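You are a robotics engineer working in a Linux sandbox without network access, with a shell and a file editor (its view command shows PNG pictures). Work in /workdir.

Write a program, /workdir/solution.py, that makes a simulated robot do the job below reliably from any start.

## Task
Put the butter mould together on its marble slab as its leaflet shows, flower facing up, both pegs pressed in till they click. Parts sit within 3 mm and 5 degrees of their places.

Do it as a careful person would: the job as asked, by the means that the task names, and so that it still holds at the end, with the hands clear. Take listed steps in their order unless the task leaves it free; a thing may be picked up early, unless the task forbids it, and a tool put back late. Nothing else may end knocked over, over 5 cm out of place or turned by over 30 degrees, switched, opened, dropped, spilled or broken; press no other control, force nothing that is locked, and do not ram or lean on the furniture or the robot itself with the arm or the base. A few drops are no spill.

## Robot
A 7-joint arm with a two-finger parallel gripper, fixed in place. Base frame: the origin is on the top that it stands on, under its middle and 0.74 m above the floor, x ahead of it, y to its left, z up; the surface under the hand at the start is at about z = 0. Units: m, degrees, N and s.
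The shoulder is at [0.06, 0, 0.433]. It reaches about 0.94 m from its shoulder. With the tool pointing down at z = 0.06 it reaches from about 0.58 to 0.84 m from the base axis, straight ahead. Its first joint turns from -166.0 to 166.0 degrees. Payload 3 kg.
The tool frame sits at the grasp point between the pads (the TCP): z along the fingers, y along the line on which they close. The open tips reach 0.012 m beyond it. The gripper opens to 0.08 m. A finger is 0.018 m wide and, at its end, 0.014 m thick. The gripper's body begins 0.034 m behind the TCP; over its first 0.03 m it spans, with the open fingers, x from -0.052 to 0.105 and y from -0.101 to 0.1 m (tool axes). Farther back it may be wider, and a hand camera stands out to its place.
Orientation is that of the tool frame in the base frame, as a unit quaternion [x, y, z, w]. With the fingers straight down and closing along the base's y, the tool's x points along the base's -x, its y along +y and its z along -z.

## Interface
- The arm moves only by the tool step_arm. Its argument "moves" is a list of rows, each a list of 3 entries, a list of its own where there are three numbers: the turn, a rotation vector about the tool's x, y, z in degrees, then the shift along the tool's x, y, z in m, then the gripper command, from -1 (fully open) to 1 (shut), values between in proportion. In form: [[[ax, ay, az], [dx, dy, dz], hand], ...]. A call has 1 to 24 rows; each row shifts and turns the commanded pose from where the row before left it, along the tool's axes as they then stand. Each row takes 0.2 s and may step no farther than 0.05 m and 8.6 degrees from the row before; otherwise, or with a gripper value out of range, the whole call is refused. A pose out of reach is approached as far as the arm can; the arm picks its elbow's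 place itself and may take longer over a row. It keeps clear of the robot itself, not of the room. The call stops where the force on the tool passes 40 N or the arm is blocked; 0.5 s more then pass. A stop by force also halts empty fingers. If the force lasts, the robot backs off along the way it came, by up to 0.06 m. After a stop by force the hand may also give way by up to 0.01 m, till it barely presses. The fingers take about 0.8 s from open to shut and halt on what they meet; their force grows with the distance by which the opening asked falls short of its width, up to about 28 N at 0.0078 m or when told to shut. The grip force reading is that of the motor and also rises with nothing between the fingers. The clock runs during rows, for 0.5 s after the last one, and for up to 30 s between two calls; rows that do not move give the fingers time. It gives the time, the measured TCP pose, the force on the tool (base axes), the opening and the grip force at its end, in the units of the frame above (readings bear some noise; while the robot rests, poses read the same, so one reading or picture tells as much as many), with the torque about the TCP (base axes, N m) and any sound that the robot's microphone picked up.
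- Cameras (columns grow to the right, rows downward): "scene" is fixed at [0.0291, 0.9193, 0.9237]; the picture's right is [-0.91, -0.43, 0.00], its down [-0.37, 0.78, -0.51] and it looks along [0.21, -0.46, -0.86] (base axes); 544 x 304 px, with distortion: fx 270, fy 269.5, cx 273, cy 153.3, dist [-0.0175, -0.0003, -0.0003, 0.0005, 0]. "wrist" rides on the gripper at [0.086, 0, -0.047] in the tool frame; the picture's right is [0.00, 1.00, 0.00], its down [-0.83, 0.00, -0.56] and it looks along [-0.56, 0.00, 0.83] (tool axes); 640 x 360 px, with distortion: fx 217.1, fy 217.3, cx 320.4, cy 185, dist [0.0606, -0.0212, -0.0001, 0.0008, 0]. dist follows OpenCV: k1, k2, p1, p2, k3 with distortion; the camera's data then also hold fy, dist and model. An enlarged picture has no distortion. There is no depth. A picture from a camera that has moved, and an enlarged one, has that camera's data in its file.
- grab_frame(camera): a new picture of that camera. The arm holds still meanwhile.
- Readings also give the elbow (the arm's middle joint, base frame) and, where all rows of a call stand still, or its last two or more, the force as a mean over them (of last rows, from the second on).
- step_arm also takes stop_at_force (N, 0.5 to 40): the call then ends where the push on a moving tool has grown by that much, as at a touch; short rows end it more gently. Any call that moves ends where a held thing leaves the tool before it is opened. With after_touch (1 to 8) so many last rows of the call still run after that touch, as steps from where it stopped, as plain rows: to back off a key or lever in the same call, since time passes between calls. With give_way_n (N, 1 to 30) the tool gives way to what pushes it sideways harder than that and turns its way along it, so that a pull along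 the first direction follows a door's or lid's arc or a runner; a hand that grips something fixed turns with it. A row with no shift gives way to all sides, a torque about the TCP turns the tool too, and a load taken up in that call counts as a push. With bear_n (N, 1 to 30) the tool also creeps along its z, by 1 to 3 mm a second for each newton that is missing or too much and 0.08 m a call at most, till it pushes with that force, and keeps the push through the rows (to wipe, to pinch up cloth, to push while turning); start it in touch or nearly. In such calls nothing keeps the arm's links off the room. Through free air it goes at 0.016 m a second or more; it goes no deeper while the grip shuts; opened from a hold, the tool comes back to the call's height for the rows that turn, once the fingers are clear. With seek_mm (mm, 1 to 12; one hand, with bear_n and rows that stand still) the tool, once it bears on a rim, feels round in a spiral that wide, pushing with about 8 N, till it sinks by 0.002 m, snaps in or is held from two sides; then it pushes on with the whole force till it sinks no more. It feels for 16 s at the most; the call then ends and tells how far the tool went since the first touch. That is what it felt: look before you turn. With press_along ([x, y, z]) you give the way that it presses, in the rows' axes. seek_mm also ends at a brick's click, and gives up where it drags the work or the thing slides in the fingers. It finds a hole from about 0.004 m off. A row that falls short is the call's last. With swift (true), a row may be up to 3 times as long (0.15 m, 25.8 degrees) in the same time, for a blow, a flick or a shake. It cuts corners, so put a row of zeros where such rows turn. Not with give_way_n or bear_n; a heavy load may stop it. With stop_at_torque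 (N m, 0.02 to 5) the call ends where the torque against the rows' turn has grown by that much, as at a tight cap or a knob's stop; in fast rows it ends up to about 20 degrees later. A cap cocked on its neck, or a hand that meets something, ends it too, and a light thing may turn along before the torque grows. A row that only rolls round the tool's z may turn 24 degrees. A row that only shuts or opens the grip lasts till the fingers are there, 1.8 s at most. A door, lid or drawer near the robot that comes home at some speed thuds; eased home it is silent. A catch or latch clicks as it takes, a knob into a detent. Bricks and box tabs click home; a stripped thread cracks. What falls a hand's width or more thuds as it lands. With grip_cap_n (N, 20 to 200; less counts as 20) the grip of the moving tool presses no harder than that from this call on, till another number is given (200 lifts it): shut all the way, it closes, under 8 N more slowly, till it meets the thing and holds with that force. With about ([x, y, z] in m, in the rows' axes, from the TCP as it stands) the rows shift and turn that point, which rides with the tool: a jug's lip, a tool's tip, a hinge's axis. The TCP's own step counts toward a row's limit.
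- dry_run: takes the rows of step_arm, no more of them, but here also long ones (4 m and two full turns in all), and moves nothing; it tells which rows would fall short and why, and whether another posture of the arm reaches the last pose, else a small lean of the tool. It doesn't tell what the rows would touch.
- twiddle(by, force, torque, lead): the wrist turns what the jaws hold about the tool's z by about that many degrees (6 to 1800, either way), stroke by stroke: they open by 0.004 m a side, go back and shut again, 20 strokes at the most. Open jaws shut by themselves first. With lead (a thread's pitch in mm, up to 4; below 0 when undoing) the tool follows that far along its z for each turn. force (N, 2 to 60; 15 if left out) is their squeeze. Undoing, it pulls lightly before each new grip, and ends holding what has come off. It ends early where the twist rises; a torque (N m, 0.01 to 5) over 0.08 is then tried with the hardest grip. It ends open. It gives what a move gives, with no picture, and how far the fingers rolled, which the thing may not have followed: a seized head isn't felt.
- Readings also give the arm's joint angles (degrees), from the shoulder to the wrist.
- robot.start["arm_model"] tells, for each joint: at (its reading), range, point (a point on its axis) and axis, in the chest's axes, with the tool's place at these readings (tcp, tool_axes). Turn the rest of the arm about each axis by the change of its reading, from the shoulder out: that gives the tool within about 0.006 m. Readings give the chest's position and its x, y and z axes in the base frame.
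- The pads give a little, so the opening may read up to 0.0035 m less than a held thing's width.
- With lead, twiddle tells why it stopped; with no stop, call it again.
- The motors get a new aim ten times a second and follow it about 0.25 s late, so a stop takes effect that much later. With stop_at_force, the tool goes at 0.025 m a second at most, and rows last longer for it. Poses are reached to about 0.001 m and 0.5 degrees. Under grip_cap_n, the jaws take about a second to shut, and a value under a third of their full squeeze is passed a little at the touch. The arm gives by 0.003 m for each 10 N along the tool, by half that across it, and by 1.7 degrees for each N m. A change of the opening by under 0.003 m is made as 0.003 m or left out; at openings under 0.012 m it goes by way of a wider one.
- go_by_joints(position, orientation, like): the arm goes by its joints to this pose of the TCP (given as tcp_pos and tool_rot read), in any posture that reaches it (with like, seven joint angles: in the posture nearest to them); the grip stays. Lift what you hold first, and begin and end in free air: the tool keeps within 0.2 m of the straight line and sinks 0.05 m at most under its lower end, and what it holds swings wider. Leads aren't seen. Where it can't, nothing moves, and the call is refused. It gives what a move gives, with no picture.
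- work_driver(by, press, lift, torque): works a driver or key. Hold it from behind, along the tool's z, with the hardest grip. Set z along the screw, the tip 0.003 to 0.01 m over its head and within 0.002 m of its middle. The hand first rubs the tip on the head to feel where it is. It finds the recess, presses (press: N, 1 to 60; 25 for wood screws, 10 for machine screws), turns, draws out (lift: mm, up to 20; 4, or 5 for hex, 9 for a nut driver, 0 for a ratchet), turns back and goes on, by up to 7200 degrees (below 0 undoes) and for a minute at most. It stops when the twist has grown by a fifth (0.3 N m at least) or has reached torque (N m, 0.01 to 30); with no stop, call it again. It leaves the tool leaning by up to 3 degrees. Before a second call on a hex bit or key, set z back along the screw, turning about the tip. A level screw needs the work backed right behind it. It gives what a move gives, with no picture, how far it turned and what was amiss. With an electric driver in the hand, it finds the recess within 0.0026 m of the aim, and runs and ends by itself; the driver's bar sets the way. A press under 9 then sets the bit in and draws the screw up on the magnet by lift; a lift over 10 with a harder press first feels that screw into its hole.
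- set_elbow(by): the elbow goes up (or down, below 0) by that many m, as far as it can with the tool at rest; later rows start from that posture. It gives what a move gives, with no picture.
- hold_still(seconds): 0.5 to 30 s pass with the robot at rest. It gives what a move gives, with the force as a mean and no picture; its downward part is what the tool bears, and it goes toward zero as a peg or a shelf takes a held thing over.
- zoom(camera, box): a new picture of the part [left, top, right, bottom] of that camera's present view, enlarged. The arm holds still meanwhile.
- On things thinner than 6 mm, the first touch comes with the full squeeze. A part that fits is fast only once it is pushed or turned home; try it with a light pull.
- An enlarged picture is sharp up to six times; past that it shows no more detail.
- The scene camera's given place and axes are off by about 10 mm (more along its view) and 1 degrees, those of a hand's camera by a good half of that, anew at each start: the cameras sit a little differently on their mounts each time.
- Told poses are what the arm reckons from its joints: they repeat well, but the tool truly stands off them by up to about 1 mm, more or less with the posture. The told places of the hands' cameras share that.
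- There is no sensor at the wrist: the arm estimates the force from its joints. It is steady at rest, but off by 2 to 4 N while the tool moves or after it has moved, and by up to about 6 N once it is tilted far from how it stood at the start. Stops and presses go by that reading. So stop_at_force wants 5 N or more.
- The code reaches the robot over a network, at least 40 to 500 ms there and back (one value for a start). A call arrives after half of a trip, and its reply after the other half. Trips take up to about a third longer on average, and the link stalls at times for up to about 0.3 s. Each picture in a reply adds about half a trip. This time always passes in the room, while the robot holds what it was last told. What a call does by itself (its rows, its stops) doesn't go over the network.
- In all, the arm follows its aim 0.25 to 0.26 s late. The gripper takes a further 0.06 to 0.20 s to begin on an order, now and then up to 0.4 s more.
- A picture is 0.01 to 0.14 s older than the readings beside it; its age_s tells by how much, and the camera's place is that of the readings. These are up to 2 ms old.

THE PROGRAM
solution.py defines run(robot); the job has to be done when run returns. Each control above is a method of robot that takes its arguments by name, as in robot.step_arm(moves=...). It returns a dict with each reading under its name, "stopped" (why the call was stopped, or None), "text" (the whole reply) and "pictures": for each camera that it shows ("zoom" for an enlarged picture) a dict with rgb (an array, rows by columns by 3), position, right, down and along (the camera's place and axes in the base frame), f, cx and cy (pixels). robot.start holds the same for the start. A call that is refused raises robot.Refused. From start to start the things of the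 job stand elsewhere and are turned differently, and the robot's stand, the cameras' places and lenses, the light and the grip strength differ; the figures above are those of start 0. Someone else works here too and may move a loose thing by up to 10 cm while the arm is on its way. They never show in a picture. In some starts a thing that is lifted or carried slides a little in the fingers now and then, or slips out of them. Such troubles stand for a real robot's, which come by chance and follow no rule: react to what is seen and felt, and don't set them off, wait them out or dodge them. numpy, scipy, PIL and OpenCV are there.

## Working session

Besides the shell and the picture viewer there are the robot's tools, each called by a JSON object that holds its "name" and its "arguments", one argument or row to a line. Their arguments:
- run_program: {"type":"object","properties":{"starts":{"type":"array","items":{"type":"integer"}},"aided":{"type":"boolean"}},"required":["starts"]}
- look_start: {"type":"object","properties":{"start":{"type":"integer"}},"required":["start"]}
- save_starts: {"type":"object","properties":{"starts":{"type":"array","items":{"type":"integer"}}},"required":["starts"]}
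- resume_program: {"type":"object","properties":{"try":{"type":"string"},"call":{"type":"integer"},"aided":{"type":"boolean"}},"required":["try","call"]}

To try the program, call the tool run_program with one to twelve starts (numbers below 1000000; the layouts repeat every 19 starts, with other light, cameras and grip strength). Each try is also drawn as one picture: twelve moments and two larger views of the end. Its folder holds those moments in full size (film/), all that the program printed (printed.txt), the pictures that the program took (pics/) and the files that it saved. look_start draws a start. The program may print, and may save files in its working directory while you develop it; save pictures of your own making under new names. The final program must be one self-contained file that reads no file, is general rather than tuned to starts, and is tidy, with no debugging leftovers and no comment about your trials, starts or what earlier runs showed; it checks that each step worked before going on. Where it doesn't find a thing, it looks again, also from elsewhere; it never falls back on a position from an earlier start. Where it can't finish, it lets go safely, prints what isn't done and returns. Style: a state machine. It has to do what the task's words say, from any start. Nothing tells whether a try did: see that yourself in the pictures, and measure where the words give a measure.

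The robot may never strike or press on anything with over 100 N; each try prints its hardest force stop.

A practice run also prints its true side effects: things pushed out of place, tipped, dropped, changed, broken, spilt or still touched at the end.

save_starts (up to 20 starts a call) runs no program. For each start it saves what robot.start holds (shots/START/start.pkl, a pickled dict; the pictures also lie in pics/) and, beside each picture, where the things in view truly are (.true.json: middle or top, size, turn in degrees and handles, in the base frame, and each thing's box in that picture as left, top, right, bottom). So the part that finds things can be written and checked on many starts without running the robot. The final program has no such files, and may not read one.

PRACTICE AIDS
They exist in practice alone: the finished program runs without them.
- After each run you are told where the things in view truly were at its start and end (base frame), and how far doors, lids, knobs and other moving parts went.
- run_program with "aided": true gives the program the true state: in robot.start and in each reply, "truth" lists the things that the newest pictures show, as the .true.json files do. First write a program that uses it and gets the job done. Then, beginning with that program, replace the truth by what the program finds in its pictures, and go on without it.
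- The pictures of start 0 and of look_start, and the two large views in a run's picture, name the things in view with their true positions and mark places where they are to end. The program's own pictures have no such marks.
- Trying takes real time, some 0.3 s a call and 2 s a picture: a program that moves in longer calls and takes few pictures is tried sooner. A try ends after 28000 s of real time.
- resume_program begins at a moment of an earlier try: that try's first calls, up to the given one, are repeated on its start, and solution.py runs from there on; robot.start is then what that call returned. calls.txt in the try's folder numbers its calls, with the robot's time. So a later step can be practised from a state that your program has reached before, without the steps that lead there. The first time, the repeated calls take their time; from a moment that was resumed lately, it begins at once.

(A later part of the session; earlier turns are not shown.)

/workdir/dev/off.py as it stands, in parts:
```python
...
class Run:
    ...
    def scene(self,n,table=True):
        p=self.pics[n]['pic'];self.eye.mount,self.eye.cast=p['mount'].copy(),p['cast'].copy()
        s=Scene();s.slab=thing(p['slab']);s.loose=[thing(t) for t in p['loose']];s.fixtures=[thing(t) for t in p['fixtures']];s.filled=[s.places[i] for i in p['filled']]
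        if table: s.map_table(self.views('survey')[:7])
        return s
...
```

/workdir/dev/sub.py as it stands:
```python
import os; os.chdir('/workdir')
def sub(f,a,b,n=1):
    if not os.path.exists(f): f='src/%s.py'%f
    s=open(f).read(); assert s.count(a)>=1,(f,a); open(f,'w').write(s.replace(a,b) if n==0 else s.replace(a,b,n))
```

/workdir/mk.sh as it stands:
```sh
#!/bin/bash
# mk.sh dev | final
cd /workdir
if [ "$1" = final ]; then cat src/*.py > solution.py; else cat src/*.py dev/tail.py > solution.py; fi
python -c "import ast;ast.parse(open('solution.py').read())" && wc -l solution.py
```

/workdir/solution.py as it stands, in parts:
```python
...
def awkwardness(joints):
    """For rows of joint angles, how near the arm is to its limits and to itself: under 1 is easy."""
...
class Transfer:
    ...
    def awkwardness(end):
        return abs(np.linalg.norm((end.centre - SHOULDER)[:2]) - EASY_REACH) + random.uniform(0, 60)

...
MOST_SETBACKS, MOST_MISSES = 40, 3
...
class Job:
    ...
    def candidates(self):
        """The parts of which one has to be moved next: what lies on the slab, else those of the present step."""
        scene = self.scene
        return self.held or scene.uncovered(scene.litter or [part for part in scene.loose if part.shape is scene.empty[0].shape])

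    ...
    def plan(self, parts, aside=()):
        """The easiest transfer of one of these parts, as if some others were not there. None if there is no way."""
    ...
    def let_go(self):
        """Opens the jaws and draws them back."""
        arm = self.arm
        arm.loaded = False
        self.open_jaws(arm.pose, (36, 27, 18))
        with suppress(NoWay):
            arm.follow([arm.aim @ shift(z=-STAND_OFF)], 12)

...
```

```bash
cd /workdir/dev; python - <<'EOF'
from sub import sub
sub('g_plan','''    def awkwardness(end):
        return abs''','''    def remoteness(end):
        return abs''')
sub('g_plan','key=awkwardness)[:6]','key=remoteness)[:6]')
sub('h_job','''        transfer, self.tries = self.misses < MOST_MISSES and self.plan(self.candidates()), 0
        if not transfer:
            return self.put_aside if loaded else self.make_room
        self.transfer = transfer
        self.misses += not loaded
        return self.bring if loaded else self.approach
''','''        transfer = self.plan(self.candidates()) if self.misses < MOST_MISSES else None
        self.tries, self.misses = 0, self.misses + (not loaded)
        if not transfer:
            return self.put_aside if loaded else self.make_room
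        self.transfer = transfer
        return self.bring if loaded else self.approach
''')
sub('h_job','''        self.scene.loose += self.held
        self.let_go()
''','''        self.scene.loose += self.held
        self.setbacks += 1
        self.let_go()
''')
sub('h_job','ValueError, IndexError) as trouble','ValueError, IndexError, cv2.error) as trouble')
EOF
cd /workdir; sed -n 140,320p src/d_vision.py; ./mk.sh final; python dev/lint.py; grep -n "print(\|open(\|pickle\|import " solution.py
```

```text
        view.taken = self.taken | sum(cv2.dilate(layer, np.ones((5, 5))) << bit for bit, layer in enumerate(marks))
        return view

    def spread_edges(self, radius):
        """Maps of how near an edge is, for eight directions."""
        radius = min((1, 2, 3, 5, 8), key=lambda step: abs(step - radius))
        if radius not in self.spreads:
            scale, maps = 1 / 8 / (self.image.mean(2, keepdims=True) + 25), []
            right, down = (cv2.Sobel(self.image, -1, *order) * scale for order in ((1, 0), (0, 1)))
            slopes = [np.linalg.norm(x * right + y * down, axis=2) for x, y, _ in (towards(22.5 * i).tolist() for i in range(8))]
            for across, along in zip(slopes, slopes[4:] + slopes[:4]):
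                strength = np.maximum(0, across - 2 * along - .008)
                strength = cv2.dilate(255 * strength / (strength + .03), np.ones((radius | 1,) * 2))
                maps.append(cv2.GaussianBlur(strength, (0, 0), .6 * radius).astype(np.uint8))
            self.spreads[radius] = np.array(maps)
        return self.spreads[radius]

    def outline(self, things, others, spacing):
        """Points on the edges of these things that the picture shows, the edges' normals in it, and whose they are."""
        lens, points, normals = self.camera[:3, 3], [], []
        for thing in things:
            shape, own_lens = thing.shape, carry(inverse(thing.pose), lens)
            facing = np.einsum('nkj,nj->nk', shape.normals, unit(own_lens - shape.points))
            index = np.flatnonzero(np.where(shape.sharp, facing.max(1) > .03, facing.prod(1) < 0))
            here = carry(thing.pose, shape.points[index])
            pixels = self.project(here)
            step = self.project(here + shape.pitch * shape.along[index] @ thing.pose[:3, :3].T) - pixels
            keep = np.flatnonzero(self.shows(pixels, 5) & (shape.rank[index] * spacing < np.linalg.norm(step, axis=1)))
            keep = keep[~hidden(shape.points[index[keep]], own_lens, (planes[None] for planes in shape.planes))]
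            blockers = sum((other.boxes for other in (*things, *others) if other is not thing), self.hand + STAND)
            keep = keep[~hidden(here[keep], lens, [blockers.planes()])]
            across, (columns, rows) = unit(step[:, ::-1] * (-1, 1)), pixels[keep].round().astype(int).T
            keep = keep[(self.taken[rows, columns] >> octants(across[keep])) % 2 == 0]
            points.append(here[keep])
            normals.append(across[keep])
        return np.concatenate(points), np.concatenate(normals), np.repeat(np.arange(len(things)), list(map(len, points)))

    def nearest_edges(self, pixels, normals, reach):
        """How far along its normal each pixel is from a fitting edge, and that edge's contrast."""
        steps = np.arange(-math.ceil(reach) - 1, math.ceil(reach) + 1.1, .5)
        tangents = normals[:, ::-1] * (-1, 1)
        places = (pixels[:, None, None] + steps[:, None, None] * normals[:, None, None]
                  + np.array([-2., 0, 2])[:, None] * tangents[:, None, None])
        profiles = sampled(self.image, places, cv2.INTER_CUBIC).mean(2)
        contrast = np.linalg.norm(profiles[:, 3:-1] - profiles[:, 1:-3], axis=2) / (profiles[:, 2:-2].mean(2) + 25)
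        light = np.maximum(profiles, 0) ** 1.5
        slope = np.linalg.norm(light[:, 2:] - light[:, :-2], axis=2)
        before, at, after, steps = slope[:, :-2], slope[:, 1:-1], slope[:, 2:], steps[2:-2]
        merit = (at > before) * (at >= after) * (contrast > .012) * np.sqrt(contrast) * np.exp(-1.4 * (steps / reach) ** 2)
        best = np.arange(len(pixels)), merit.argmax(1)
        nudge = .25 * (before - after)[best] / np.minimum((before - 2 * at + after)[best], -1e-9)
        found = merit[best] > 0
        return np.where(found, steps[best[1]] + nudge, 0), found * contrast[best]


# ------------------------------------------------------------------------------ fitting of poses

def twisted(twists):
    """The poses for rows of a shift and a rotation vector."""
    poses = np.tile(np.eye(4), np.shape(twists)[:-1] + (1, 1))
    poses[..., :3, :3] = Rotation.from_rotvec(twists[..., 3:], degrees=True).as_matrix()
    poses[..., :3, 3] = twists[..., :3]
    return poses


def twist_slopes(frame, points, slopes):
    """How a twist in a frame changes values that grow by these slopes as the points move."""
    local = slopes @ frame[:3, :3]
    return np.hstack([local, np.radians(np.cross(carry(inverse(frame), points), local))])


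@dataclass
class Fit:
    """The motion that makes things fit the pictures, how well they then fit, and how unexpected the motion is."""
    motion: np.ndarray
    support: float
    evidence: float
    surprise: float
    doubt: np.ndarray
    mount: np.ndarray


MOUNT_DOUBT = np.array([8, 8, 12, 1, 1, 1.])
VIEW_DOUBT = np.array([.4, .4, .4, .06, .06, .06])
SLACK = np.array([.3, .3, .1, 1.2, .1, .2])


def refine(things, views, others, frame, doubt, motion=np.eye(4), reaches=(4, 2.5, 1.5), calibrate=False):
    """Draws the edges of things, as one body, onto the edges in the pictures.

    The unknowns are twists: one of the body in the given frame, one of the camera on its mount, a small one
    for the told place of each picture, and a small one for each thing that sits slackly in the body.
    """
    one_place = all(apart(view.told, views[0].told)[0] < 1 for view in views)
    doubts = [doubt, MOUNT_DOUBT * calibrate, *[VIEW_DOUBT * (not one_place)] * len(views),
              *(SLACK * thing.slack for thing in things)]
    prior, state = (np.ravel(doubts) + 1e-3) ** -2, np.zeros((len(doubts), 6))
    start = inverse(frame) @ motion @ frame
    state[0] = *start[:3, 3], *turn_of(start)
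    for reach in reaches:
        motion = frame @ twisted(state[0]) @ inverse(frame)
        moved = [Thing(thing.shape, motion @ thing.pose @ own) for thing, own in zip(things, twisted(state[-len(things):]))]
        slopes, misses, contrasts = [], [], []
        for own, view in enumerate(views, 2):
            points, normals, owners = view.outline(moved, others, 5)
            seen = carry(view.camera @ inverse(twisted(state[1] + state[own])) @ inverse(view.camera), points)
            pixels = view.project(seen)
            miss, contrast = view.nearest_edges(pixels, normals, reach)
            slope = np.stack([((view.project(seen + .01 * axis) - pixels) * normals).sum(1) for axis in (X, Y, Z)], 1) * 100
            rows = np.zeros((len(points), *state.shape))
            rows[:, 0] = twist_slopes(placed(frame, (motion @ frame)[:3, 3]), points, slope)
            rows[:, 1] = rows[:, own] = -twist_slopes(view.camera, points, slope)
            for i, thing in enumerate(moved):
                rows[owners == i, i - len(things)] = twist_slopes(thing.pose, points[owners == i], slope[owners == i])
            slopes.append(rows.reshape(-1, state.size)), misses.append(miss), contrasts.append(contrast)
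        slopes, misses, contrasts = map(np.concatenate, (slopes, misses, contrasts))
        step = np.zeros(state.size)
        for width in np.geomspace(.6 * reach, max(.5, .25 * reach), 5):
            weights = np.sqrt(ramp(contrasts, 0, .08)) / (1 + ((slopes @ step - misses) / width) ** 2) ** 2 / 1.5
            normal = slopes.T @ (slopes * weights[:, None]) + np.diag(prior)
            step = np.linalg.solve(normal, slopes.T @ (weights * misses) - prior * state.ravel())
        state += step.reshape(-1, 6)
    hits = ramp(contrasts, .012, .03) * ramp(np.abs(slopes @ step - misses), 1.2, .6)
    return Fit(frame @ twisted(state[0]) @ inverse(frame), hits.sum() / (len(hits) + 5), (hits - .45).sum(),
               prior[:6] @ state[0] ** 2, np.sqrt(np.diag(np.linalg.inv(normal))[:6]), twisted(state[1]))


def search(things, views, others, frame, doubt, count=3):
    """The most promising motions of things within twice the doubt about their pose."""
    centre = things[0].centre
    lever = np.array([1, 1, 1, *[math.radians(things[0].shape.size.max() / 3)] * 3])
    outlines = []
    for view in views:
        points, normals, _ = view.outline(things, others, 4)
        choice = spaced(np.arange(len(points)), 360 // len(views))
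        outlines.append((view, points[choice], octants(normals[choice])))
    random = np.random.default_rng(0)
    twists, spread = np.zeros((1, 6)), 2 * doubt
    for number in (1500, 100, 40):
        twists = (twists[:, None] + random.uniform(-1, 1, (number, 6)) * spread * (np.arange(number) > 0)[:, None]).reshape(-1, 6)
        grain = np.sort(spread * lever)[-3:].mean() * 1.6 / number ** (1 / 3)
        motions = frame @ twisted(twists) @ inverse(frame)
        scores = -.003 * ((twists / doubt) ** 2).sum(1)
        for (view, points, directions), first in itertools.product(outlines, range(0, len(motions), 250)):
            pixels = view.project(carry(motions[first:first + 250], points))
            columns, rows = np.moveaxis(np.clip(pixels.round(), 0, view.size - 1).astype(int), -1, 0)
            near = view.spread_edges(grain * view.sharpness(centre))[directions, rows, columns] * view.shows(pixels)
            scores[first:first + 250] += near.sum(1) / 255 / max(30, sum(len(outline[1]) for outline in outlines))
        best = []
        while len(best) < 8 and scores.max() > -1:
            best.append(twists[scores.argmax()])
            scores[np.linalg.norm((twists - best[-1]) * lever, axis=1) < max(2., 1.5 * grain)] = -1
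        twists, spread = np.array(best), spread / 3.5
    return frame @ twisted(twists[:count]) @ inverse(frame)


def locate(things, views, others, frame, doubt):
    """The best fit of things whose pose is known only roughly."""
    starts = [np.eye(4), *search(things, views, others, frame, doubt)]
    fits = [refine(things, views, others, frame, doubt, start) for start in starts]
    return max(fits, key=lambda fit: fit.evidence - 1.5 * fit.surprise)


def first_mount(slab, views, others):
    """A first estimate of the camera's mount and the slab's pose, from the slab's place in each picture alone."""
    frame, doubt = shift(*slab.centre), np.array([12, 12, 7, .6, .6, 3])
    fits = [locate([slab], [view], others, frame, doubt) for view in views]
    marks = carry(slab.pose, grid((-100, 100), (-60, 60), [24]))
    seen = [carry(inverse(view.camera) @ fit.motion, marks) for view, fit in zip(views, fits)]

    def motion(state):
        return frame @ shift(*state[:2], -slab.pose[2, 3]) @ spin(state[2] * Z) @ inverse(frame)

    def misses(state):
        return np.concatenate([state[3:] / MOUNT_DOUBT] + [
            fit.support ** 2 * (carry(view.camera @ twisted(state[3:]), own) - carry(motion(state), marks)).ravel()
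            for view, fit, own in zip(views, fits, seen)])

    state = least_squares(misses, np.zeros(9), loss='soft_l1').x
    return twisted(state[3:]), motion(state) @ slab.pose
2328 solution.py
undefined []
unused []
odd attrs ['equations', 'neighbors', 'simplices']
long lines []
6:import itertools
7:import math
8:import time
9:from contextlib import suppress
10:from copy import copy
11:from dataclasses import dataclass
12:from functools import cache, cached_property, partial
14:import cv2
15:import numpy as np
16:from scipy.optimize import least_squares
17:from scipy.sparse.csgraph import dijkstra
18:from scipy.spatial import ConvexHull, KDTree
19:from scipy.spatial.transform import Rotation
1846:                print(f'{state.__name__}: {trouble}')
1876:            print(f'not done: a {place.shape.name} is not in its place')
1878:            print(f'not done: a {place.shape.name} is not pressed home')
2317:                print(f'inspect: a {place.shape.name} is not in its place')
```

```bash
cd /workdir && ./mk.sh final && wc -l solution.py && python dev/lint.py && ls runs | tail -5 && cat mk.sh
```

```text
2328 solution.py
2328 solution.py
undefined []
unused []
odd attrs ['equations', 'neighbors', 'simplices']
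long lines []
038_start164
038_start165
038_start167
038_start168
038_start170
#!/bin/bash
# mk.sh dev | final
cd /workdir
if [ "$1" = final ]; then cat src/*.py > solution.py; else cat src/*.py dev/tail.py > solution.py; fi
python -c "import ast;ast.parse(open('solution.py').read())" && wc -l solution.py
```

{"name": "run_program", "arguments": {
  "starts": [175,177,179,181,182,185,188,171,172,186,189]
}}

```text
start 175: the program ran to its end; ended at 2996 s after 1908 calls; force stops 0; side effects: none; picture: runs/039_start175/film.png
truly, at the start (base frame, m): grooved marble slab middle [0.365, -0.059, 0.012], turned 146.0 degrees; long mould board middle [0.527, 0.088, 0.047], turned -135.0 degrees; short mould board middle [0.523, 0.17, 0.043], turned -135.0 degrees; walnut yoke middle [0.113, -0.272, 0.022], turned -132.0 degrees; long mould board middle [0.569, 0.046, 0.047], turned 45.0 degrees; short mould board middle [0.445, 0.092, 0.043], turned -135.0 degrees; walnut yoke middle [0.08, -0.309, 0.022], turned -132.0 degrees; carved flower print middle [0.163, -0.187, 0.015], turned -132.0 degrees; butter plunger middle [0.234, -0.25, 0.054], turned -132.0 degrees; boxwood peg middle [0.18, -0.332, 0.06], turned 138.0 degrees; boxwood peg middle [0.147, -0.37, 0.06], turned 138.0 degrees; butter mould leaflet middle [0.542, -0.225, 0.133], turned -136.0 degrees; mould parts board middle [0.166, -0.259, 0.017], turned -132.0 degrees; teal swim shorts middle [0.194, -0.577, 0.031], its own corners (two of the hem, then the upper outer ends) [[0.186, -0.524, 0.001], [0.128, -0.624, 0.001], [0.188, -0.63, 0.004], [0.227, -0.62, 0.001]], the middle of its top edge [0.255, -0.671, 0.02], 24% lying open
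truly, at the end (base frame, m): grooved marble slab middle [0.365, -0.06, 0.012], turned 146.0 degrees; long mould board middle [-0.038, -0.411, 0.039], turned 76.0 degrees; short mould board middle [0.49, -0.097, 0.028], turned -118.0 degrees; walnut yoke middle [0.113, -0.272, 0.022], turned -132.0 degrees; long mould board middle [0.346, -0.087, 0.055], turned -35.0 degrees; short mould board middle [0.38, 0.333, 0.032], turned 136.0 degrees; walnut yoke middle [0.08, -0.309, 0.022], turned -132.0 degrees; carved flower print middle [0.365, -0.06, 0.027], turned -34.0 degrees; butter plunger middle [0.234, -0.25, 0.054], turned -132.0 degrees; boxwood peg middle [0.18, -0.332, 0.06], turned 138.0 degrees; boxwood peg middle [0.147, -0.37, 0.06], turned 138.0 degrees; teal swim shorts middle [0.194, -0.577, 0.031], its own corners (two of the hem, then the upper outer ends) [[0.186, -0.524, 0.001], [0.128, -0.624, 0.001], [0.188, -0.63, 0.004], [0.227, -0.62, 0.001]], the middle of its top edge [0.255, -0.671, 0.02], 24% lying open; mould parts board middle [0.166, -0.259, 0.017], turned -132.0 degrees
align: the mould does not look as it should
inspect: a long board is not in its place
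bring: the part slipped out of the fingers
inspect: a long board is not in its place
align: the mould does not look as it should
insert: the long board does not go into its place
insert: the long board does not go into its place
insert: the long board does not go into its place
insert: the long board does not go into its place
insert: the long board does not go into its place
insert: the long board does not go into its place
insert: the long board does not go into its place
insert: the long board does not go into its place
bring: the part slipped out of the fingers
insert: the long board does not go into its place
not done: a long board is not in its place
not done: a short board is not in its place
not done: a short board is not in its place
not done: a yoke is not in its place
not done: a yoke is not in its place
not done: a peg is not in its place
not done: a peg is not in its place
not done: a plunger is not in its place

start 177: the program ran to its end; ended at 672 s after 301 calls; force stops 0; side effects: none; picture: runs/039_start177/film.png
truly, at the start (base frame, m): grooved marble slab middle [0.31, 0.48, 0.012], turned -90.0 degrees; long mould board middle [0.31, 0.738, 0.047], turned -90.0 degrees; short mould board middle [0.25, 0.793, 0.043], turned -90.0 degrees; walnut yoke middle [0.28, 0.18, 0.022], turned -90.0 degrees; long mould board middle [0.37, 0.737, 0.047], turned 90.0 degrees; short mould board middle [0.249, 0.683, 0.043], turned -90.0 degrees; walnut yoke middle [0.28, 0.13, 0.022], turned -90.0 degrees; carved flower print middle [0.26, 0.277, 0.015], turned -90.0 degrees; butter plunger middle [0.355, 0.277, 0.054], turned -90.0 degrees; boxwood peg middle [0.37, 0.18, 0.06], turned 180.0 degrees; boxwood peg middle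 [0.37, 0.13, 0.06], turned 180.0 degrees; mould parts board middle [0.31, 0.225, 0.017], turned -90.0 degrees; butter mould leaflet middle [0.538, 0.496, 0.133], turned -85.0 degrees
truly, at the end (base frame, m): grooved marble slab middle [0.31, 0.48, 0.012], turned -90.0 degrees; long mould board middle [0.276, 0.48, 0.055], turned -90.0 degrees; short mould board middle [0.309, 0.419, 0.059], turned 180.0 degrees; walnut yoke middle [0.31, 0.562, 0.086], turned -90.0 degrees; long mould board middle [0.344, 0.479, 0.055], turned 90.0 degrees; short mould board middle [0.309, 0.54, 0.059], turned 180.0 degrees; walnut yoke middle [0.31, 0.398, 0.086], turned -90.0 degrees; butter plunger middle [0.31, 0.479, 0.08], turned -90.0 degrees; boxwood peg middle [0.31, 0.398, 0.069], turned -172.0 degrees; boxwood peg middle [0.31, 0.562, 0.069], turned -179.0 degrees; butter mould leaflet middle [0.538, 0.496, 0.133], turned -85.0 degrees; mould board rack middle [0.309, 0.738, 0.009], turned -90.0 degrees; mould parts board middle [0.31, 0.225, 0.017], turned -90.0 degrees

start 179: the program ran to its end; ended at 729 s after 408 calls; force stops 1, the hardest at 40 N; side effects: none; picture: runs/039_start179/film.png
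truly, at the start (base frame, m): grooved marble slab middle [0.287, 0.385, 0.012], turned -86.0 degrees; long mould board middle [0.283, 0.65, 0.047], turned -93.0 degrees; short mould board middle [0.225, 0.708, 0.043], turned -93.0 degrees; walnut yoke middle [0.28, 0.08, 0.022], turned -90.0 degrees; long mould board middle [0.343, 0.647, 0.047], turned 87.0 degrees; short mould board middle [0.22, 0.598, 0.043], turned -93.0 degrees; walnut yoke middle [0.28, 0.03, 0.022], turned -90.0 degrees; carved flower print middle [0.26, 0.177, 0.015], turned -90.0 degrees; butter plunger middle [0.367, 0.199, 0.054], turned 25.0 degrees; boxwood peg middle [0.37, 0.08, 0.06], turned -180.0 degrees; boxwood peg middle [0.37, 0.03, 0.06], turned -180.0 degrees
truly, at the end (base frame, m): grooved marble slab middle [0.287, 0.385, 0.012], turned -86.0 degrees; long mould board middle [0.253, 0.382, 0.055], turned -86.0 degrees; short mould board middle [0.291, 0.325, 0.059], turned -176.0 degrees; walnut yoke middle [0.281, 0.467, 0.086], turned -86.0 degrees; long mould board middle [0.321, 0.387, 0.055], turned 94.0 degrees; short mould board middle [0.282, 0.445, 0.059], turned 4.0 degrees; walnut yoke middle [0.293, 0.303, 0.086], turned -86.0 degrees; butter plunger middle [0.287, 0.385, 0.08], turned 94.0 degrees; boxwood peg middle [0.293, 0.303, 0.069], turned -173.0 degrees; boxwood peg middle [0.281, 0.467, 0.069], turned 154.0 degrees; butter mould leaflet middle [0.54, 0.38, 0.133], turned -90.0 degrees; mould parts board middle [0.31, 0.125, 0.017], turned -90.0 degrees; mould board rack middle [0.282, 0.65, 0.009], turned -93.0 degrees
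inspect: a long board is not in its place

start 181: the program ran to its end; ended at 662 s after 314 calls; force stops 0; side effects: none; picture: runs/039_start181/film.png
truly, at the start (base frame, m): grooved marble slab middle [0.365, -0.05, 0.012], turned -138.0 degrees; long mould board middle [0.558, 0.15, 0.047], turned -138.0 degrees; short mould board middle [0.559, 0.231, 0.043], turned -138.0 degrees; walnut yoke middle [0.148, -0.247, 0.022], turned -135.0 degrees; long mould board middle [0.598, 0.105, 0.047], turned 42.0 degrees; short mould board middle [0.477, 0.158, 0.043], turned -138.0 degrees; walnut yoke middle [0.113, -0.283, 0.022], turned -135.0 degrees; carved flower print middle [0.203, -0.165, 0.015], turned -135.0 degrees; butter plunger middle [0.27, -0.232, 0.054], turned -135.0 degrees; boxwood peg middle [0.212, -0.311, 0.06], turned 135.0 degrees; boxwood peg middle [0.177, -0.346, 0.06], turned 135.0 degrees; mould board rack middle [0.558, 0.15, 0.009], turned -138.0 degrees
truly, at the end (base frame, m): grooved marble slab middle [0.365, -0.05, 0.012], turned -138.0 degrees; long mould board middle [0.342, -0.025, 0.055], turned -138.0 degrees; short mould board middle [0.41, -0.009, 0.059], turned 132.0 degrees; walnut yoke middle [0.305, -0.105, 0.086], turned -138.0 degrees; long mould board middle [0.388, -0.075, 0.055], turned 42.0 degrees; short mould board middle [0.32, -0.09, 0.059], turned -48.0 degrees; walnut yoke middle [0.426, 0.005, 0.086], turned -138.0 degrees; butter plunger middle [0.366, -0.049, 0.08], turned -138.0 degrees; boxwood peg middle [0.426, 0.005, 0.069], turned 150.0 degrees; boxwood peg middle [0.305, -0.105, 0.069], turned -90.0 degrees; butter mould leaflet middle [0.548, -0.214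, 0.133], turned -135.0 degrees; mould parts board middle [0.201, -0.237, 0.017], turned -135.0 degrees; mould board rack middle [0.558, 0.15, 0.009], turned -138.0 degrees
bring: the part slipped out of the fingers

start 182: the program ran to its end; ended at 718 s after 350 calls; force stops 0; side effects: none; picture: runs/039_start182/film.png
truly, at the start (base frame, m): grooved marble slab middle [0.302, 0.376, 0.012], turned -86.0 degrees; long mould board middle [0.29, 0.637, 0.047], turned -100.0 degrees; short mould board middle [0.24, 0.701, 0.043], turned -100.0 degrees; walnut yoke middle [0.28, 0.08, 0.022], turned -90.0 degrees; long mould board middle [0.349, 0.627, 0.047], turned 80.0 degrees; short mould board middle [0.222, 0.592, 0.043], turned -100.0 degrees; walnut yoke middle [0.28, 0.03, 0.022], turned -90.0 degrees; carved flower print middle [0.26, 0.177, 0.015], turned -90.0 degrees; butter plunger middle [0.355, 0.177, 0.054], turned -90.0 degrees; boxwood peg middle [0.37, 0.08, 0.06], turned 180.0 degrees; boxwood peg middle [0.37, 0.03, 0.06], turned 180.0 degrees; teal swim shorts middle [0.545, -0.071, 0.031], its own corners (two of the hem, then the upper outer ends) [[0.502, -0.039, 0.001], [0.532, -0.151, 0.001], [0.578, -0.113, 0.004], [0.599, -0.078, 0.001]], the middle of its top edge [0.655, -0.094, 0.02], 24% lying open; mould parts board middle [0.31, 0.125, 0.017], turned -90.0 degrees; butter mould leaflet middle [0.54, 0.363, 0.133], turned -86.0 degrees
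truly, at the end (base frame, m): grooved marble slab middle [0.302, 0.376, 0.012], turned -86.0 degrees; long mould board middle [0.268, 0.373, 0.055], turned -86.0 degrees; short mould board middle [0.306, 0.316, 0.059], turned -176.0 degrees; walnut yoke middle [0.296, 0.458, 0.086], turned -85.0 degrees; long mould board middle [0.336, 0.379, 0.055], turned 94.0 degrees; short mould board middle [0.297, 0.436, 0.059], turned -176.0 degrees; walnut yoke middle [0.309, 0.294, 0.086], turned -85.0 degrees; butter plunger middle [0.301, 0.377, 0.08], turned -86.0 degrees; boxwood peg middle [0.296, 0.457, 0.069], turned -142.0 degrees; boxwood peg middle [0.308, 0.294, 0.069], turned 179.0 degrees; butter mould leaflet middle [0.54, 0.363, 0.133], turned -86.0 degrees; mould board rack middle [0.29, 0.637, 0.009], turned -100.0 degrees; mould parts board middle [0.31, 0.125, 0.017], turned -90.0 degrees
bring: the part slipped out of the fingers
bring: the part slipped out of the fingers

start 185: the program ran to its end; ended at 701 s after 333 calls; force stops 1, the hardest at 40 N; side effects: none; picture: runs/039_start185/film.png
truly, at the start (base frame, m): grooved marble slab middle [0.28, 0.303, 0.012], turned -5.0 degrees; long mould board middle [0.308, 0.536, 0.047], turned -95.0 degrees; short mould board middle [0.253, 0.596, 0.043], turned -95.0 degrees; walnut yoke middle [0.289, -0.019, 0.022], turned -83.0 degrees; long mould board middle [0.368, 0.53, 0.047], turned 85.0 degrees; short mould board middle [0.243, 0.486, 0.043], turned -95.0 degrees; walnut yoke middle [0.295, -0.068, 0.022], turned -83.0 degrees; carved flower print middle [0.257, 0.075, 0.015], turned -83.0 degrees; butter plunger middle [0.364, 0.143, 0.054], turned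 -81.0 degrees; boxwood peg middle [0.379, -0.008, 0.06], turned -173.0 degrees; boxwood peg middle [0.385, -0.057, 0.06], turned -173.0 degrees; butter mould leaflet middle [0.54, 0.28, 0.133], turned -90.0 degrees; teal swim shorts middle [0.545, -0.17, 0.031], its own corners (two of the hem, then the upper outer ends) [[0.502, -0.139, 0.001], [0.532, -0.251, 0.001], [0.578, -0.212, 0.004], [0.599, -0.178, 0.001]], the middle of its top edge [0.655, -0.194, 0.02], 24% lying open; mould parts board middle [0.313, 0.03, 0.017], turned -83.0 degrees
truly, at the end (base frame, m): grooved marble slab middle [0.28, 0.303, 0.012], turned -5.0 degrees; long mould board middle [0.284, 0.337, 0.055], turned 175.0 degrees; short mould board middle [0.221, 0.308, 0.059], turned -95.0 degrees; walnut yoke middle [0.199, 0.311, 0.086], turned -5.0 degrees; long mould board middle [0.277, 0.269, 0.055], turned -5.0 degrees; short mould board middle [0.34, 0.298, 0.059], turned -95.0 degrees; walnut yoke middle [0.362, 0.296, 0.086], turned -5.0 degrees; butter plunger middle [0.281, 0.304, 0.08], turned -5.0 degrees; boxwood peg middle [0.199, 0.311, 0.069], turned 177.0 degrees; boxwood peg middle [0.362, 0.296, 0.069], turned -166.0 degrees; butter mould leaflet middle [0.54, 0.28, 0.133], turned -90.0 degrees; mould board rack middle [0.308, 0.536, 0.009], turned -95.0 degrees; mould parts board middle [0.313, 0.03, 0.017], turned -83.0 degrees

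start 188: the program ran to its end; ended at 618 s after 315 calls; force stops 0; side effects: none; picture: runs/039_start188/film.png
truly, at the start (base frame, m): grooved marble slab middle [0.31, 0.48, 0.012], turned -90.0 degrees; long mould board middle [0.296, 0.735, 0.047], turned -97.0 degrees; short mould board middle [0.243, 0.797, 0.043], turned -97.0 degrees; walnut yoke middle [0.28, 0.18, 0.022], turned -90.0 degrees; long mould board middle [0.356, 0.728, 0.047], turned 83.0 degrees; short mould board middle [0.23, 0.688, 0.043], turned -97.0 degrees; walnut yoke middle [0.28, 0.13, 0.022], turned -90.0 degrees; carved flower print middle [0.26, 0.277, 0.015], turned -90.0 degrees; butter plunger middle [0.358, 0.251, 0.054], turned 180.0 degrees; boxwood peg middle [0.37, 0.18, 0.06], turned 180.0 degrees; boxwood peg middle [0.37, 0.13, 0.06], turned 180.0 degrees; teal swim shorts middle [0.545, 0.029, 0.031], its own corners (two of the hem, then the upper outer ends) [[0.502, 0.061, 0.001], [0.532, -0.051, 0.001], [0.578, -0.013, 0.004], [0.599, 0.022, 0.001]], the middle of its top edge [0.655, 0.006, 0.02], 24% lying open; mould parts board middle [0.31, 0.225, 0.017], turned -90.0 degrees; butter mould leaflet middle [0.538, 0.492, 0.133], turned -89.0 degrees
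truly, at the end (base frame, m): grooved marble slab middle [0.31, 0.48, 0.012], turned -90.0 degrees; long mould board middle [0.276, 0.48, 0.055], turned -90.0 degrees; short mould board middle [0.31, 0.42, 0.059], turned -180.0 degrees; walnut yoke middle [0.31, 0.562, 0.086], turned -90.0 degrees; long mould board middle [0.344, 0.48, 0.055], turned 90.0 degrees; short mould board middle [0.31, 0.54, 0.059], turned 180.0 degrees; walnut yoke middle [0.311, 0.398, 0.086], turned -90.0 degrees; butter plunger middle [0.311, 0.481, 0.08], turned 90.0 degrees; boxwood peg middle [0.31, 0.562, 0.069], turned 145.0 degrees; boxwood peg middle [0.31, 0.398, 0.069], turned 163.0 degrees; butter mould leaflet middle [0.538, 0.492, 0.133], turned -89.0 degrees; mould board rack middle [0.296, 0.735, 0.009], turned -97.0 degrees; mould parts board middle [0.31, 0.225, 0.017], turned -90.0 degrees

start 171: the program ran to its end; ended at 589 s after 303 calls; force stops 1, the hardest at 40 N; side effects: none; picture: runs/039_start171/film.png
truly, at the start (base frame, m): grooved marble slab middle [0.262, 0.478, 0.012], turned -96.0 degrees; long mould board middle [0.296, 0.751, 0.047], turned -97.0 degrees; short mould board middle [0.243, 0.813, 0.043], turned -97.0 degrees; walnut yoke middle [0.28, 0.18, 0.022], turned -90.0 degrees; long mould board middle [0.356, 0.744, 0.047], turned 83.0 degrees; short mould board middle [0.23, 0.704, 0.043], turned -97.0 degrees; walnut yoke middle [0.304, 0.099, 0.018], turned -160.0 degrees; carved flower print middle [0.26, 0.277, 0.015], turned -90.0 degrees; butter plunger middle [0.355, 0.277, 0.054], turned -90.0 degrees; boxwood peg middle [0.37, 0.18, 0.06], turned -180.0 degrees; boxwood peg middle [0.37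, 0.13, 0.06], turned -180.0 degrees; mould board rack middle [0.296, 0.751, 0.009], turned -97.0 degrees
truly, at the end (base frame, m): grooved marble slab middle [0.262, 0.478, 0.012], turned -96.0 degrees; long mould board middle [0.228, 0.481, 0.055], turned -96.0 degrees; short mould board middle [0.256, 0.418, 0.059], turned -6.0 degrees; walnut yoke middle [0.27, 0.56, 0.086], turned -96.0 degrees; long mould board middle [0.296, 0.475, 0.055], turned 84.0 degrees; short mould board middle [0.268, 0.537, 0.059], turned 174.0 degrees; walnut yoke middle [0.254, 0.397, 0.086], turned -96.0 degrees; butter plunger middle [0.263, 0.478, 0.08], turned -96.0 degrees; boxwood peg middle [0.27, 0.559, 0.069], turned 163.0 degrees; boxwood peg middle [0.254, 0.396, 0.069], turned 176.0 degrees; butter mould leaflet middle [0.542, 0.503, 0.133], turned -93.0 degrees; mould board rack middle [0.296, 0.751, 0.009], turned -97.0 degrees; mould parts board middle [0.31, 0.225, 0.017], turned -90.0 degrees

start 172: the program ran to its end; ended at 667 s after 342 calls; force stops 0; side effects: none; picture: runs/039_start172/film.png
truly, at the start (base frame, m): grooved marble slab middle [0.253, 0.133, 0.012], turned -87.0 degrees; long mould board middle [0.242, 0.396, 0.047], turned -92.0 degrees; short mould board middle [0.184, 0.453, 0.043], turned -92.0 degrees; walnut yoke middle [0.219, -0.163, 0.022], turned -90.0 degrees; long mould board middle [0.302, 0.395, 0.047], turned 88.0 degrees; short mould board middle [0.181, 0.343, 0.043], turned -92.0 degrees; walnut yoke middle [0.219, -0.213, 0.022], turned -90.0 degrees; carved flower print middle [0.199, -0.066, 0.015], turned -90.0 degrees; butter plunger middle [0.294, -0.066, 0.054], turned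 -90.0 degrees; boxwood peg middle [0.309, -0.163, 0.06], turned -180.0 degrees; boxwood peg middle [0.309, -0.213, 0.06], turned -180.0 degrees; butter mould leaflet middle [0.486, 0.121, 0.133], turned -89.0 degrees
truly, at the end (base frame, m): grooved marble slab middle [0.253, 0.133, 0.012], turned -87.0 degrees; long mould board middle [0.219, 0.131, 0.055], turned -87.0 degrees; short mould board middle [0.249, 0.192, 0.059], turned -177.0 degrees; walnut yoke middle [0.258, 0.051, 0.086], turned 93.0 degrees; long mould board middle [0.287, 0.135, 0.055], turned 94.0 degrees; short mould board middle [0.256, 0.073, 0.059], turned -177.0 degrees; walnut yoke middle [0.248, 0.215, 0.086], turned -86.0 degrees; butter plunger middle [0.252, 0.133, 0.08], turned 93.0 degrees; boxwood peg middle [0.248, 0.215, 0.069], turned -149.0 degrees; boxwood peg middle [0.258, 0.051, 0.069], turned 171.0 degrees; butter mould leaflet middle [0.486, 0.121, 0.133], turned -89.0 degrees; mould board rack middle [0.242, 0.396, 0.009], turned -92.0 degrees; yellow t-shirt middle [0.498, 0.589, 0.032], its own corners (two of the hem, then the upper outer ends) [[0.419, 0.584, 0.001], [0.491, 0.593, 0.001], [0.548, 0.491, 0.001], [0.444, 0.666, 0.001]], the middle of its top edge [0.582, 0.567, 0.005], 20% lying open

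start 186: the program ran to its end; ended at 716 s after 319 calls; force stops 0; side effects: none; picture: runs/039_start186/film.png
truly, at the start (base frame, m): grooved marble slab middle [0.293, -0.131, 0.012], turned 133.0 degrees; long mould board middle [0.502, 0.085, 0.047], turned -145.0 degrees; short mould board middle [0.512, 0.166, 0.043], turned -145.0 degrees; walnut yoke middle [0.078, -0.318, 0.022], turned -135.0 degrees; long mould board middle [0.536, 0.036, 0.047], turned 35.0 degrees; short mould board middle [0.422, 0.103, 0.043], turned -145.0 degrees; walnut yoke middle [0.042, -0.354, 0.022], turned -135.0 degrees; carved flower print middle [0.132, -0.235, 0.015], turned -135.0 degrees; butter plunger middle [0.24, -0.278, 0.054], turned 163.0 degrees; boxwood peg middle [0.141, -0.382, 0.06], turned 135.0 degrees; boxwood peg middle [0.106, -0.417, 0.06], turned 135.0 degrees; butter mould leaflet middle [0.474, -0.29, 0.133], turned -135.0 degrees; mould parts board middle [0.131, -0.308, 0.017], turned -135.0 degrees
truly, at the end (base frame, m): grooved marble slab middle [0.293, -0.131, 0.012], turned 133.0 degrees; long mould board middle [0.268, -0.155, 0.055], turned -47.0 degrees; short mould board middle [0.334, -0.175, 0.059], turned -137.0 degrees; walnut yoke middle [0.237, -0.072, 0.086], turned 133.0 degrees; long mould board middle [0.318, -0.108, 0.055], turned 133.0 degrees; short mould board middle [0.252, -0.088, 0.059], turned -137.0 degrees; walnut yoke middle [0.349, -0.191, 0.086], turned -47.0 degrees; butter plunger middle [0.292, -0.132, 0.08], turned 133.0 degrees; boxwood peg middle [0.349, -0.191, 0.069], turned 156.0 degrees; boxwood peg middle [0.237, -0.071, 0.069], turned 165.0 degrees; butter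 mould leaflet middle [0.474, -0.29, 0.133], turned -135.0 degrees; mould board rack middle [0.501, 0.086, 0.009], turned -145.0 degrees; mould parts board middle [0.131, -0.307, 0.017], turned -135.0 degrees

start 189: the program ran to its end; ended at 932 s after 399 calls; force stops 0; side effects: none; picture: runs/039_start189/film.png
truly, at the start (base frame, m): grooved marble slab middle [0.279, -0.048, 0.012], turned 124.0 degrees; long mould board middle [0.45, 0.102, 0.047], turned -128.0 degrees; short mould board middle [0.437, 0.182, 0.043], turned -128.0 degrees; walnut yoke middle [0.045, -0.269, 0.022], turned -138.0 degrees; long mould board middle [0.498, 0.065, 0.047], turned 52.0 degrees; short mould board middle [0.369, 0.095, 0.043], turned -128.0 degrees; walnut yoke middle [0.001, -0.31, 0.022], turned 45.0 degrees; carved flower print middle [0.105, -0.19, 0.015], turned -138.0 degrees; butter plunger middle [0.185, -0.27, 0.054], turned -127.0 degrees; boxwood peg middle [0.105, -0.337, 0.06], turned 132.0 degrees; boxwood peg middle [0.068, -0.37, 0.06], turned 132.0 degrees; mould board rack middle [0.45, 0.102, 0.009], turned -128.0 degrees; yellow t-shirt middle [0.769, 0.064, 0.032], its own corners (two of the hem, then the upper outer ends) [[0.71, 0.117, 0.001], [0.767, 0.072, 0.001], [0.734, -0.04, 0.001], [0.784, 0.158, 0.001]], the middle of its top edge [0.812, -0.011, 0.005], 20% lying open; butter mould leaflet middle [0.417, -0.278, 0.133], turned -136.0 degrees
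truly, at the end (base frame, m): grooved marble slab middle [0.279, -0.048, 0.012], turned 124.0 degrees; long mould board middle [0.308, -0.029, 0.055], turned 124.0 degrees; short mould board middle [0.313, -0.098, 0.059], turned -146.0 degrees; walnut yoke middle [0.233, 0.02, 0.086], turned 125.0 degrees; long mould board middle [0.251, -0.068, 0.055], turned -56.0 degrees; short mould board middle [0.245, 0.002, 0.059], turned -146.0 degrees; walnut yoke middle [0.326, -0.116, 0.086], turned 124.0 degrees; butter plunger middle [0.279, -0.049, 0.08], turned -56.0 degrees; boxwood peg middle [0.233, 0.019, 0.069], turned -166.0 degrees; boxwood peg middle [0.326, -0.116, 0.069], turned 151.0 degrees; butter mould leaflet middle [0.417, -0.278, 0.133], turned -136.0 degrees; mould board rack middle [0.45, 0.102, 0.009], turned -128.0 degrees; mould parts board middle [0.099, -0.262, 0.017], turned -138.0 degrees
grip: the flower print is out of reach
grip: the flower print is out of reach
grip: the flower print is out of reach
drag: the arm falls short of a pose
grip: the flower print is out of reach
```

```bash
cd /workdir && ls runs/039_start175 && ls runs/039_start175/pics | wc -l && cat runs/039_start175/printed.txt && head -c 6000 runs/039_start175/calls.txt; df -h /workdir | tail -1
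```

```text
calls.txt
film
film.png
pics
printed.txt
solution.py
1894
align: the mould does not look as it should
inspect: a long board is not in its place
bring: the part slipped out of the fingers
inspect: a long board is not in its place
align: the mould does not look as it should
insert: the long board does not go into its place
insert: the long board does not go into its place
insert: the long board does not go into its place
insert: the long board does not go into its place
insert: the long board does not go into its place
insert: the long board does not go into its place
insert: the long board does not go into its place
insert: the long board does not go into its place
bring: the part slipped out of the fingers
insert: the long board does not go into its place
not done: a long board is not in its place
not done: a short board is not in its place
not done: a short board is not in its place
not done: a yoke is not in its place
not done: a yoke is not in its place
not done: a peg is not in its place
not done: a peg is not in its place
not done: a plunger is not in its place
1 0.8 s step_arm
2 2.7 s go_by_joints
3 4.5 s go_by_joints
4 5.0 s grab_frame
5 7.1 s go_by_joints
6 7.6 s grab_frame
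7 9.7 s go_by_joints
8 10.2 s grab_frame
9 12.2 s go_by_joints
10 12.8 s grab_frame
11 15.4 s go_by_joints
12 15.9 s grab_frame
13 18.6 s go_by_joints
14 19.2 s grab_frame
15 21.0 s go_by_joints
16 21.6 s grab_frame
17 32.2 s go_by_joints
18 34.5 s go_by_joints
19 35.0 s zoom
20 37.9 s go_by_joints
21 38.5 s zoom
22 42.9 s go_by_joints
23 43.5 s zoom
24 68.7 s go_by_joints
25 69.3 s zoom
26 71.6 s go_by_joints
27 72.2 s zoom
28 74.2 s go_by_joints
29 74.8 s zoom
30 78.5 s go_by_joints
31 79.0 s zoom
32 81.7 s go_by_joints
33 82.2 s zoom
34 84.5 s go_by_joints
35 85.1 s zoom
36 112.8 s go_by_joints
37 114.9 s go_by_joints
38 115.4 s zoom
39 117.8 s go_by_joints
40 118.3 s zoom
41 122.8 s go_by_joints
42 123.3 s zoom
43 149.8 s step_arm
44 152.8 s go_by_joints
45 155.6 s go_by_joints
46 157.0 s go_by_joints
47 157.8 s step_arm
48 158.4 s zoom
49 159.3 s dry_run
50 162.5 s step_arm
51 164.4 s step_arm
52 165.7 s step_arm
53 169.3 s go_by_joints
54 171.8 s go_by_joints
55 174.2 s go_by_joints
56 175.1 s step_arm
57 175.2 s dry_run
58 175.8 s grab_frame
59 176.4 s zoom
60 179.2 s step_arm
61 179.8 s grab_frame
62 180.4 s zoom
63 183.1 s step_arm
64 184.2 s step_arm
65 186.1 s step_arm
66 186.7 s zoom
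67 189.3 s step_arm
68 191.9 s go_by_joints
69 194.3 s go_by_joints
70 194.9 s zoom
71 195.6 s dry_run
72 199.0 s step_arm
73 200.3 s step_arm
74 201.6 s step_arm
75 204.2 s go_by_joints
76 205.7 s go_by_joints
77 205.9 s dry_run
78 206.4 s grab_frame
79 207.0 s zoom
80 210.1 s step_arm
81 210.7 s grab_frame
82 211.3 s zoom
83 214.1 s step_arm
84 214.7 s grab_frame
85 215.3 s zoom
86 219.1 s step_arm
87 220.4 s step_arm
88 222.3 s step_arm
89 222.8 s zoom
90 225.2 s step_arm
91 228.9 s go_by_joints
92 232.4 s go_by_joints
93 232.9 s zoom
94 233.6 s dry_run
95 237.1 s step_arm
96 238.4 s step_arm
97 239.7 s step_arm
98 242.1 s go_by_joints
99 243.9 s go_by_joints
100 244.1 s dry_run
101 244.7 s grab_frame
102 245.3 s zoom
103 246.9 s dry_run
104 248.6 s step_arm
105 249.2 s grab_frame
106 249.8 s zoom
107 253.0 s step_arm
108 254.5 s step_arm
109 255.1 s grab_frame
110 255.7 s zoom
111 258.4 s step_arm
112 258.9 s grab_frame
113 259.5 s zoom
114 262.7 s step_arm
115 264.0 s step_arm
116 265.9 s step_arm
117 266.4 s zoom
118 270.7 s step_arm
119 275.1 s go_by_joints
120 275.7 s zoom
121 277.1 s step_arm
122 277.2 s dry_run
123 280.5 s step_arm
124 281.9 s step_arm
125 283.2 s step_arm
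126 284.8 s go_by_joints
127 286.1 s go_by_joints
128 286.3 s dry_run
129 286.9 s grab_frame
130 287.5 s zoom
131 290.8 s step_arm
132 291.3 s grab_frame
133 291.9 s zoom
134 298.8 s step_arm
135 300.1 s step_arm
136 301.5 s step_arm
137 303.4 s step_arm
138 303.9 s zoom
139 307.5 s step_arm
140 309.2 s go_by_joints
141 311.4 s go_by_joints
142 311.9 s zoom
143 312.5 s dry_run
144 315.8 s step_arm
145 317.1 s step_arm
146 318.2 s step_arm
147 319.8 s go_by_joints
148 322.5 s go_by_joints
149 325.2 s go_by_joints
150 325.4 s dry_run
151 326.0 s grab_frame
152 326.6 s zoom
153 329.6 s step_arm
154 330.1 s grab_frame
155 330.8 s zoom
156 334.5 s step_arm
157 335.9 s step_arm
158 337.2 s step_arm
159 337.7 s grab_frame
160 338.3 s zoom
161 341.0 s step_arm
162 342.5 s go_by_joints
163 342.7 s dry_run
164 343.2 s grab_frame
165 343.9 s zoom
166 346.7 s step_arm
167 347.3 s grab_frame
168 347.9 s zoom
169 350.5 s step_arm
170 351.1 s grab_frame
171 351.7 s zoom
172 355.7 s step_arm
173 356.9 s step_arm
174 358.2 s step_arm
175 358.7 s grab_frame
176 359.3 s zoom
177 361.8 s step_arm
178 362.9 s go_by_joints
179 363.1 s dry_run
180 363.6 s grab_frame
181 364.2 s zoom
182 368.4 s go_by_joints
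183 368.9 s zoom
184 372.1 s go_by_joints
185 372.6 s zoom
186 376.4 s go_by_joints
187 376.9 s zoom
188 384.4 s go_by_joints
189 387.5 s go_by_joints
190 387.7 s dry_run
191 390.9 s step_arm
192 392.2 s step_arm
193 394.1 s step_arm
194 399.1 s step_arm
195 401.8 s go_by_joints
196 402.4 s zoom
197 403.0 s dry_run
198 406.5 s step_arm
199 407.9 s step_arm
200 409.4 s step_arm
201 411.4 s go_by_joints
202 411.9 s zoom
203 415.0 s go_by_joints
204 415.5 s zoom
205 418.4 s go_by_joints
206 418.9 s zoom
207 423.2 s go_by_joints
208 423.8 s zoom
209 427.8 s go_by_joints
210 428.3 s zoom
211 431.8 s go_by_joints
212 432.3 s zoom
213 463.2 s go_by_joints
214 463.7 s grab_frame
215 466.4 s go_by_joints
216 466.9 s grab_frame
217 468.8 s go_by_joints
218 469.3 s grab_frame
219 472.0 s go_by_joints
220 472.5 s grab_frame
221 475.1 s go_by_joints
222 475.7 s grab_frame
223 477.6 s go_by_joints
224 478.1 s grab_frame
225 480.2 s go_by_joints
226 480.7 s grab_frame
227 484.1 s go_by_joints
228 487.0 s go_by_joints
229 489.2 s go_by_joints
230 489.7 s zoom
231 493.4 s go_by_joints
232 493.9 s zoom
233 498.1 s go_by_joints
234 498.6 s zoom
235 521.7 s go_by_joints
236 524.6 s go_by_joints
237 525.1 s zoom
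238 528.7 s go_by_joints
239 529.3 s zoom
240 530.8 s go_by_joints
241 531.4 s zoom
242 558.9 s go_by_joints
243 559.4 s zoom
244 563.5 s go_by_joints
245 564.1 s zoom
246 566.1 s go_by_joints
247 566.6 s zoom
248 590.5 s go_by_joints
249 592.7 s go_by_joints
250 595.7 s go_by_joints
251 597.9 s go_by_joints
252 598.4 s zoom
253 600.9 s go_by_joints
254 601.4 s zoom
255 603.3 s go_by_joints
256 603.9 s zoom
257 629.3 s go_by_joints
258 631.6 s go_by_joints
259 632.2 s zoom
260 634.9 s go_by_joints
261 635.4 s zoom
262 639.8 s go_by_joints
263 640.4 s zoom
264 672.8 s go_by_joints
265 673.4 s zoom
266 675.8 s go_by_joints
267 676.3 s zoom
268 679.8 s go_by_joints
269 680.3 s zoom
270 713.3 s go_by_joints
271 716.3 s go_by_joints
272 716.9 s zoom
273 721.1 s go_by_joints
274 721.6 s zoom
275 723.8 s go_by_joints
276 724.3 s zoom
277 748.9 s go_by_joints
278 749.5 s zoom
279 754.4 s go_by_joints
280 754.9 s zoom
281 757.6 s go_by_joints
282 758.2 s zoom
283 780.3 s go_by_joints
284 782.9 s go_by_joints
285 783.4 s zoom
286 786.6 s go_by_/dev/vda        252G   16G   66G  20% /
```

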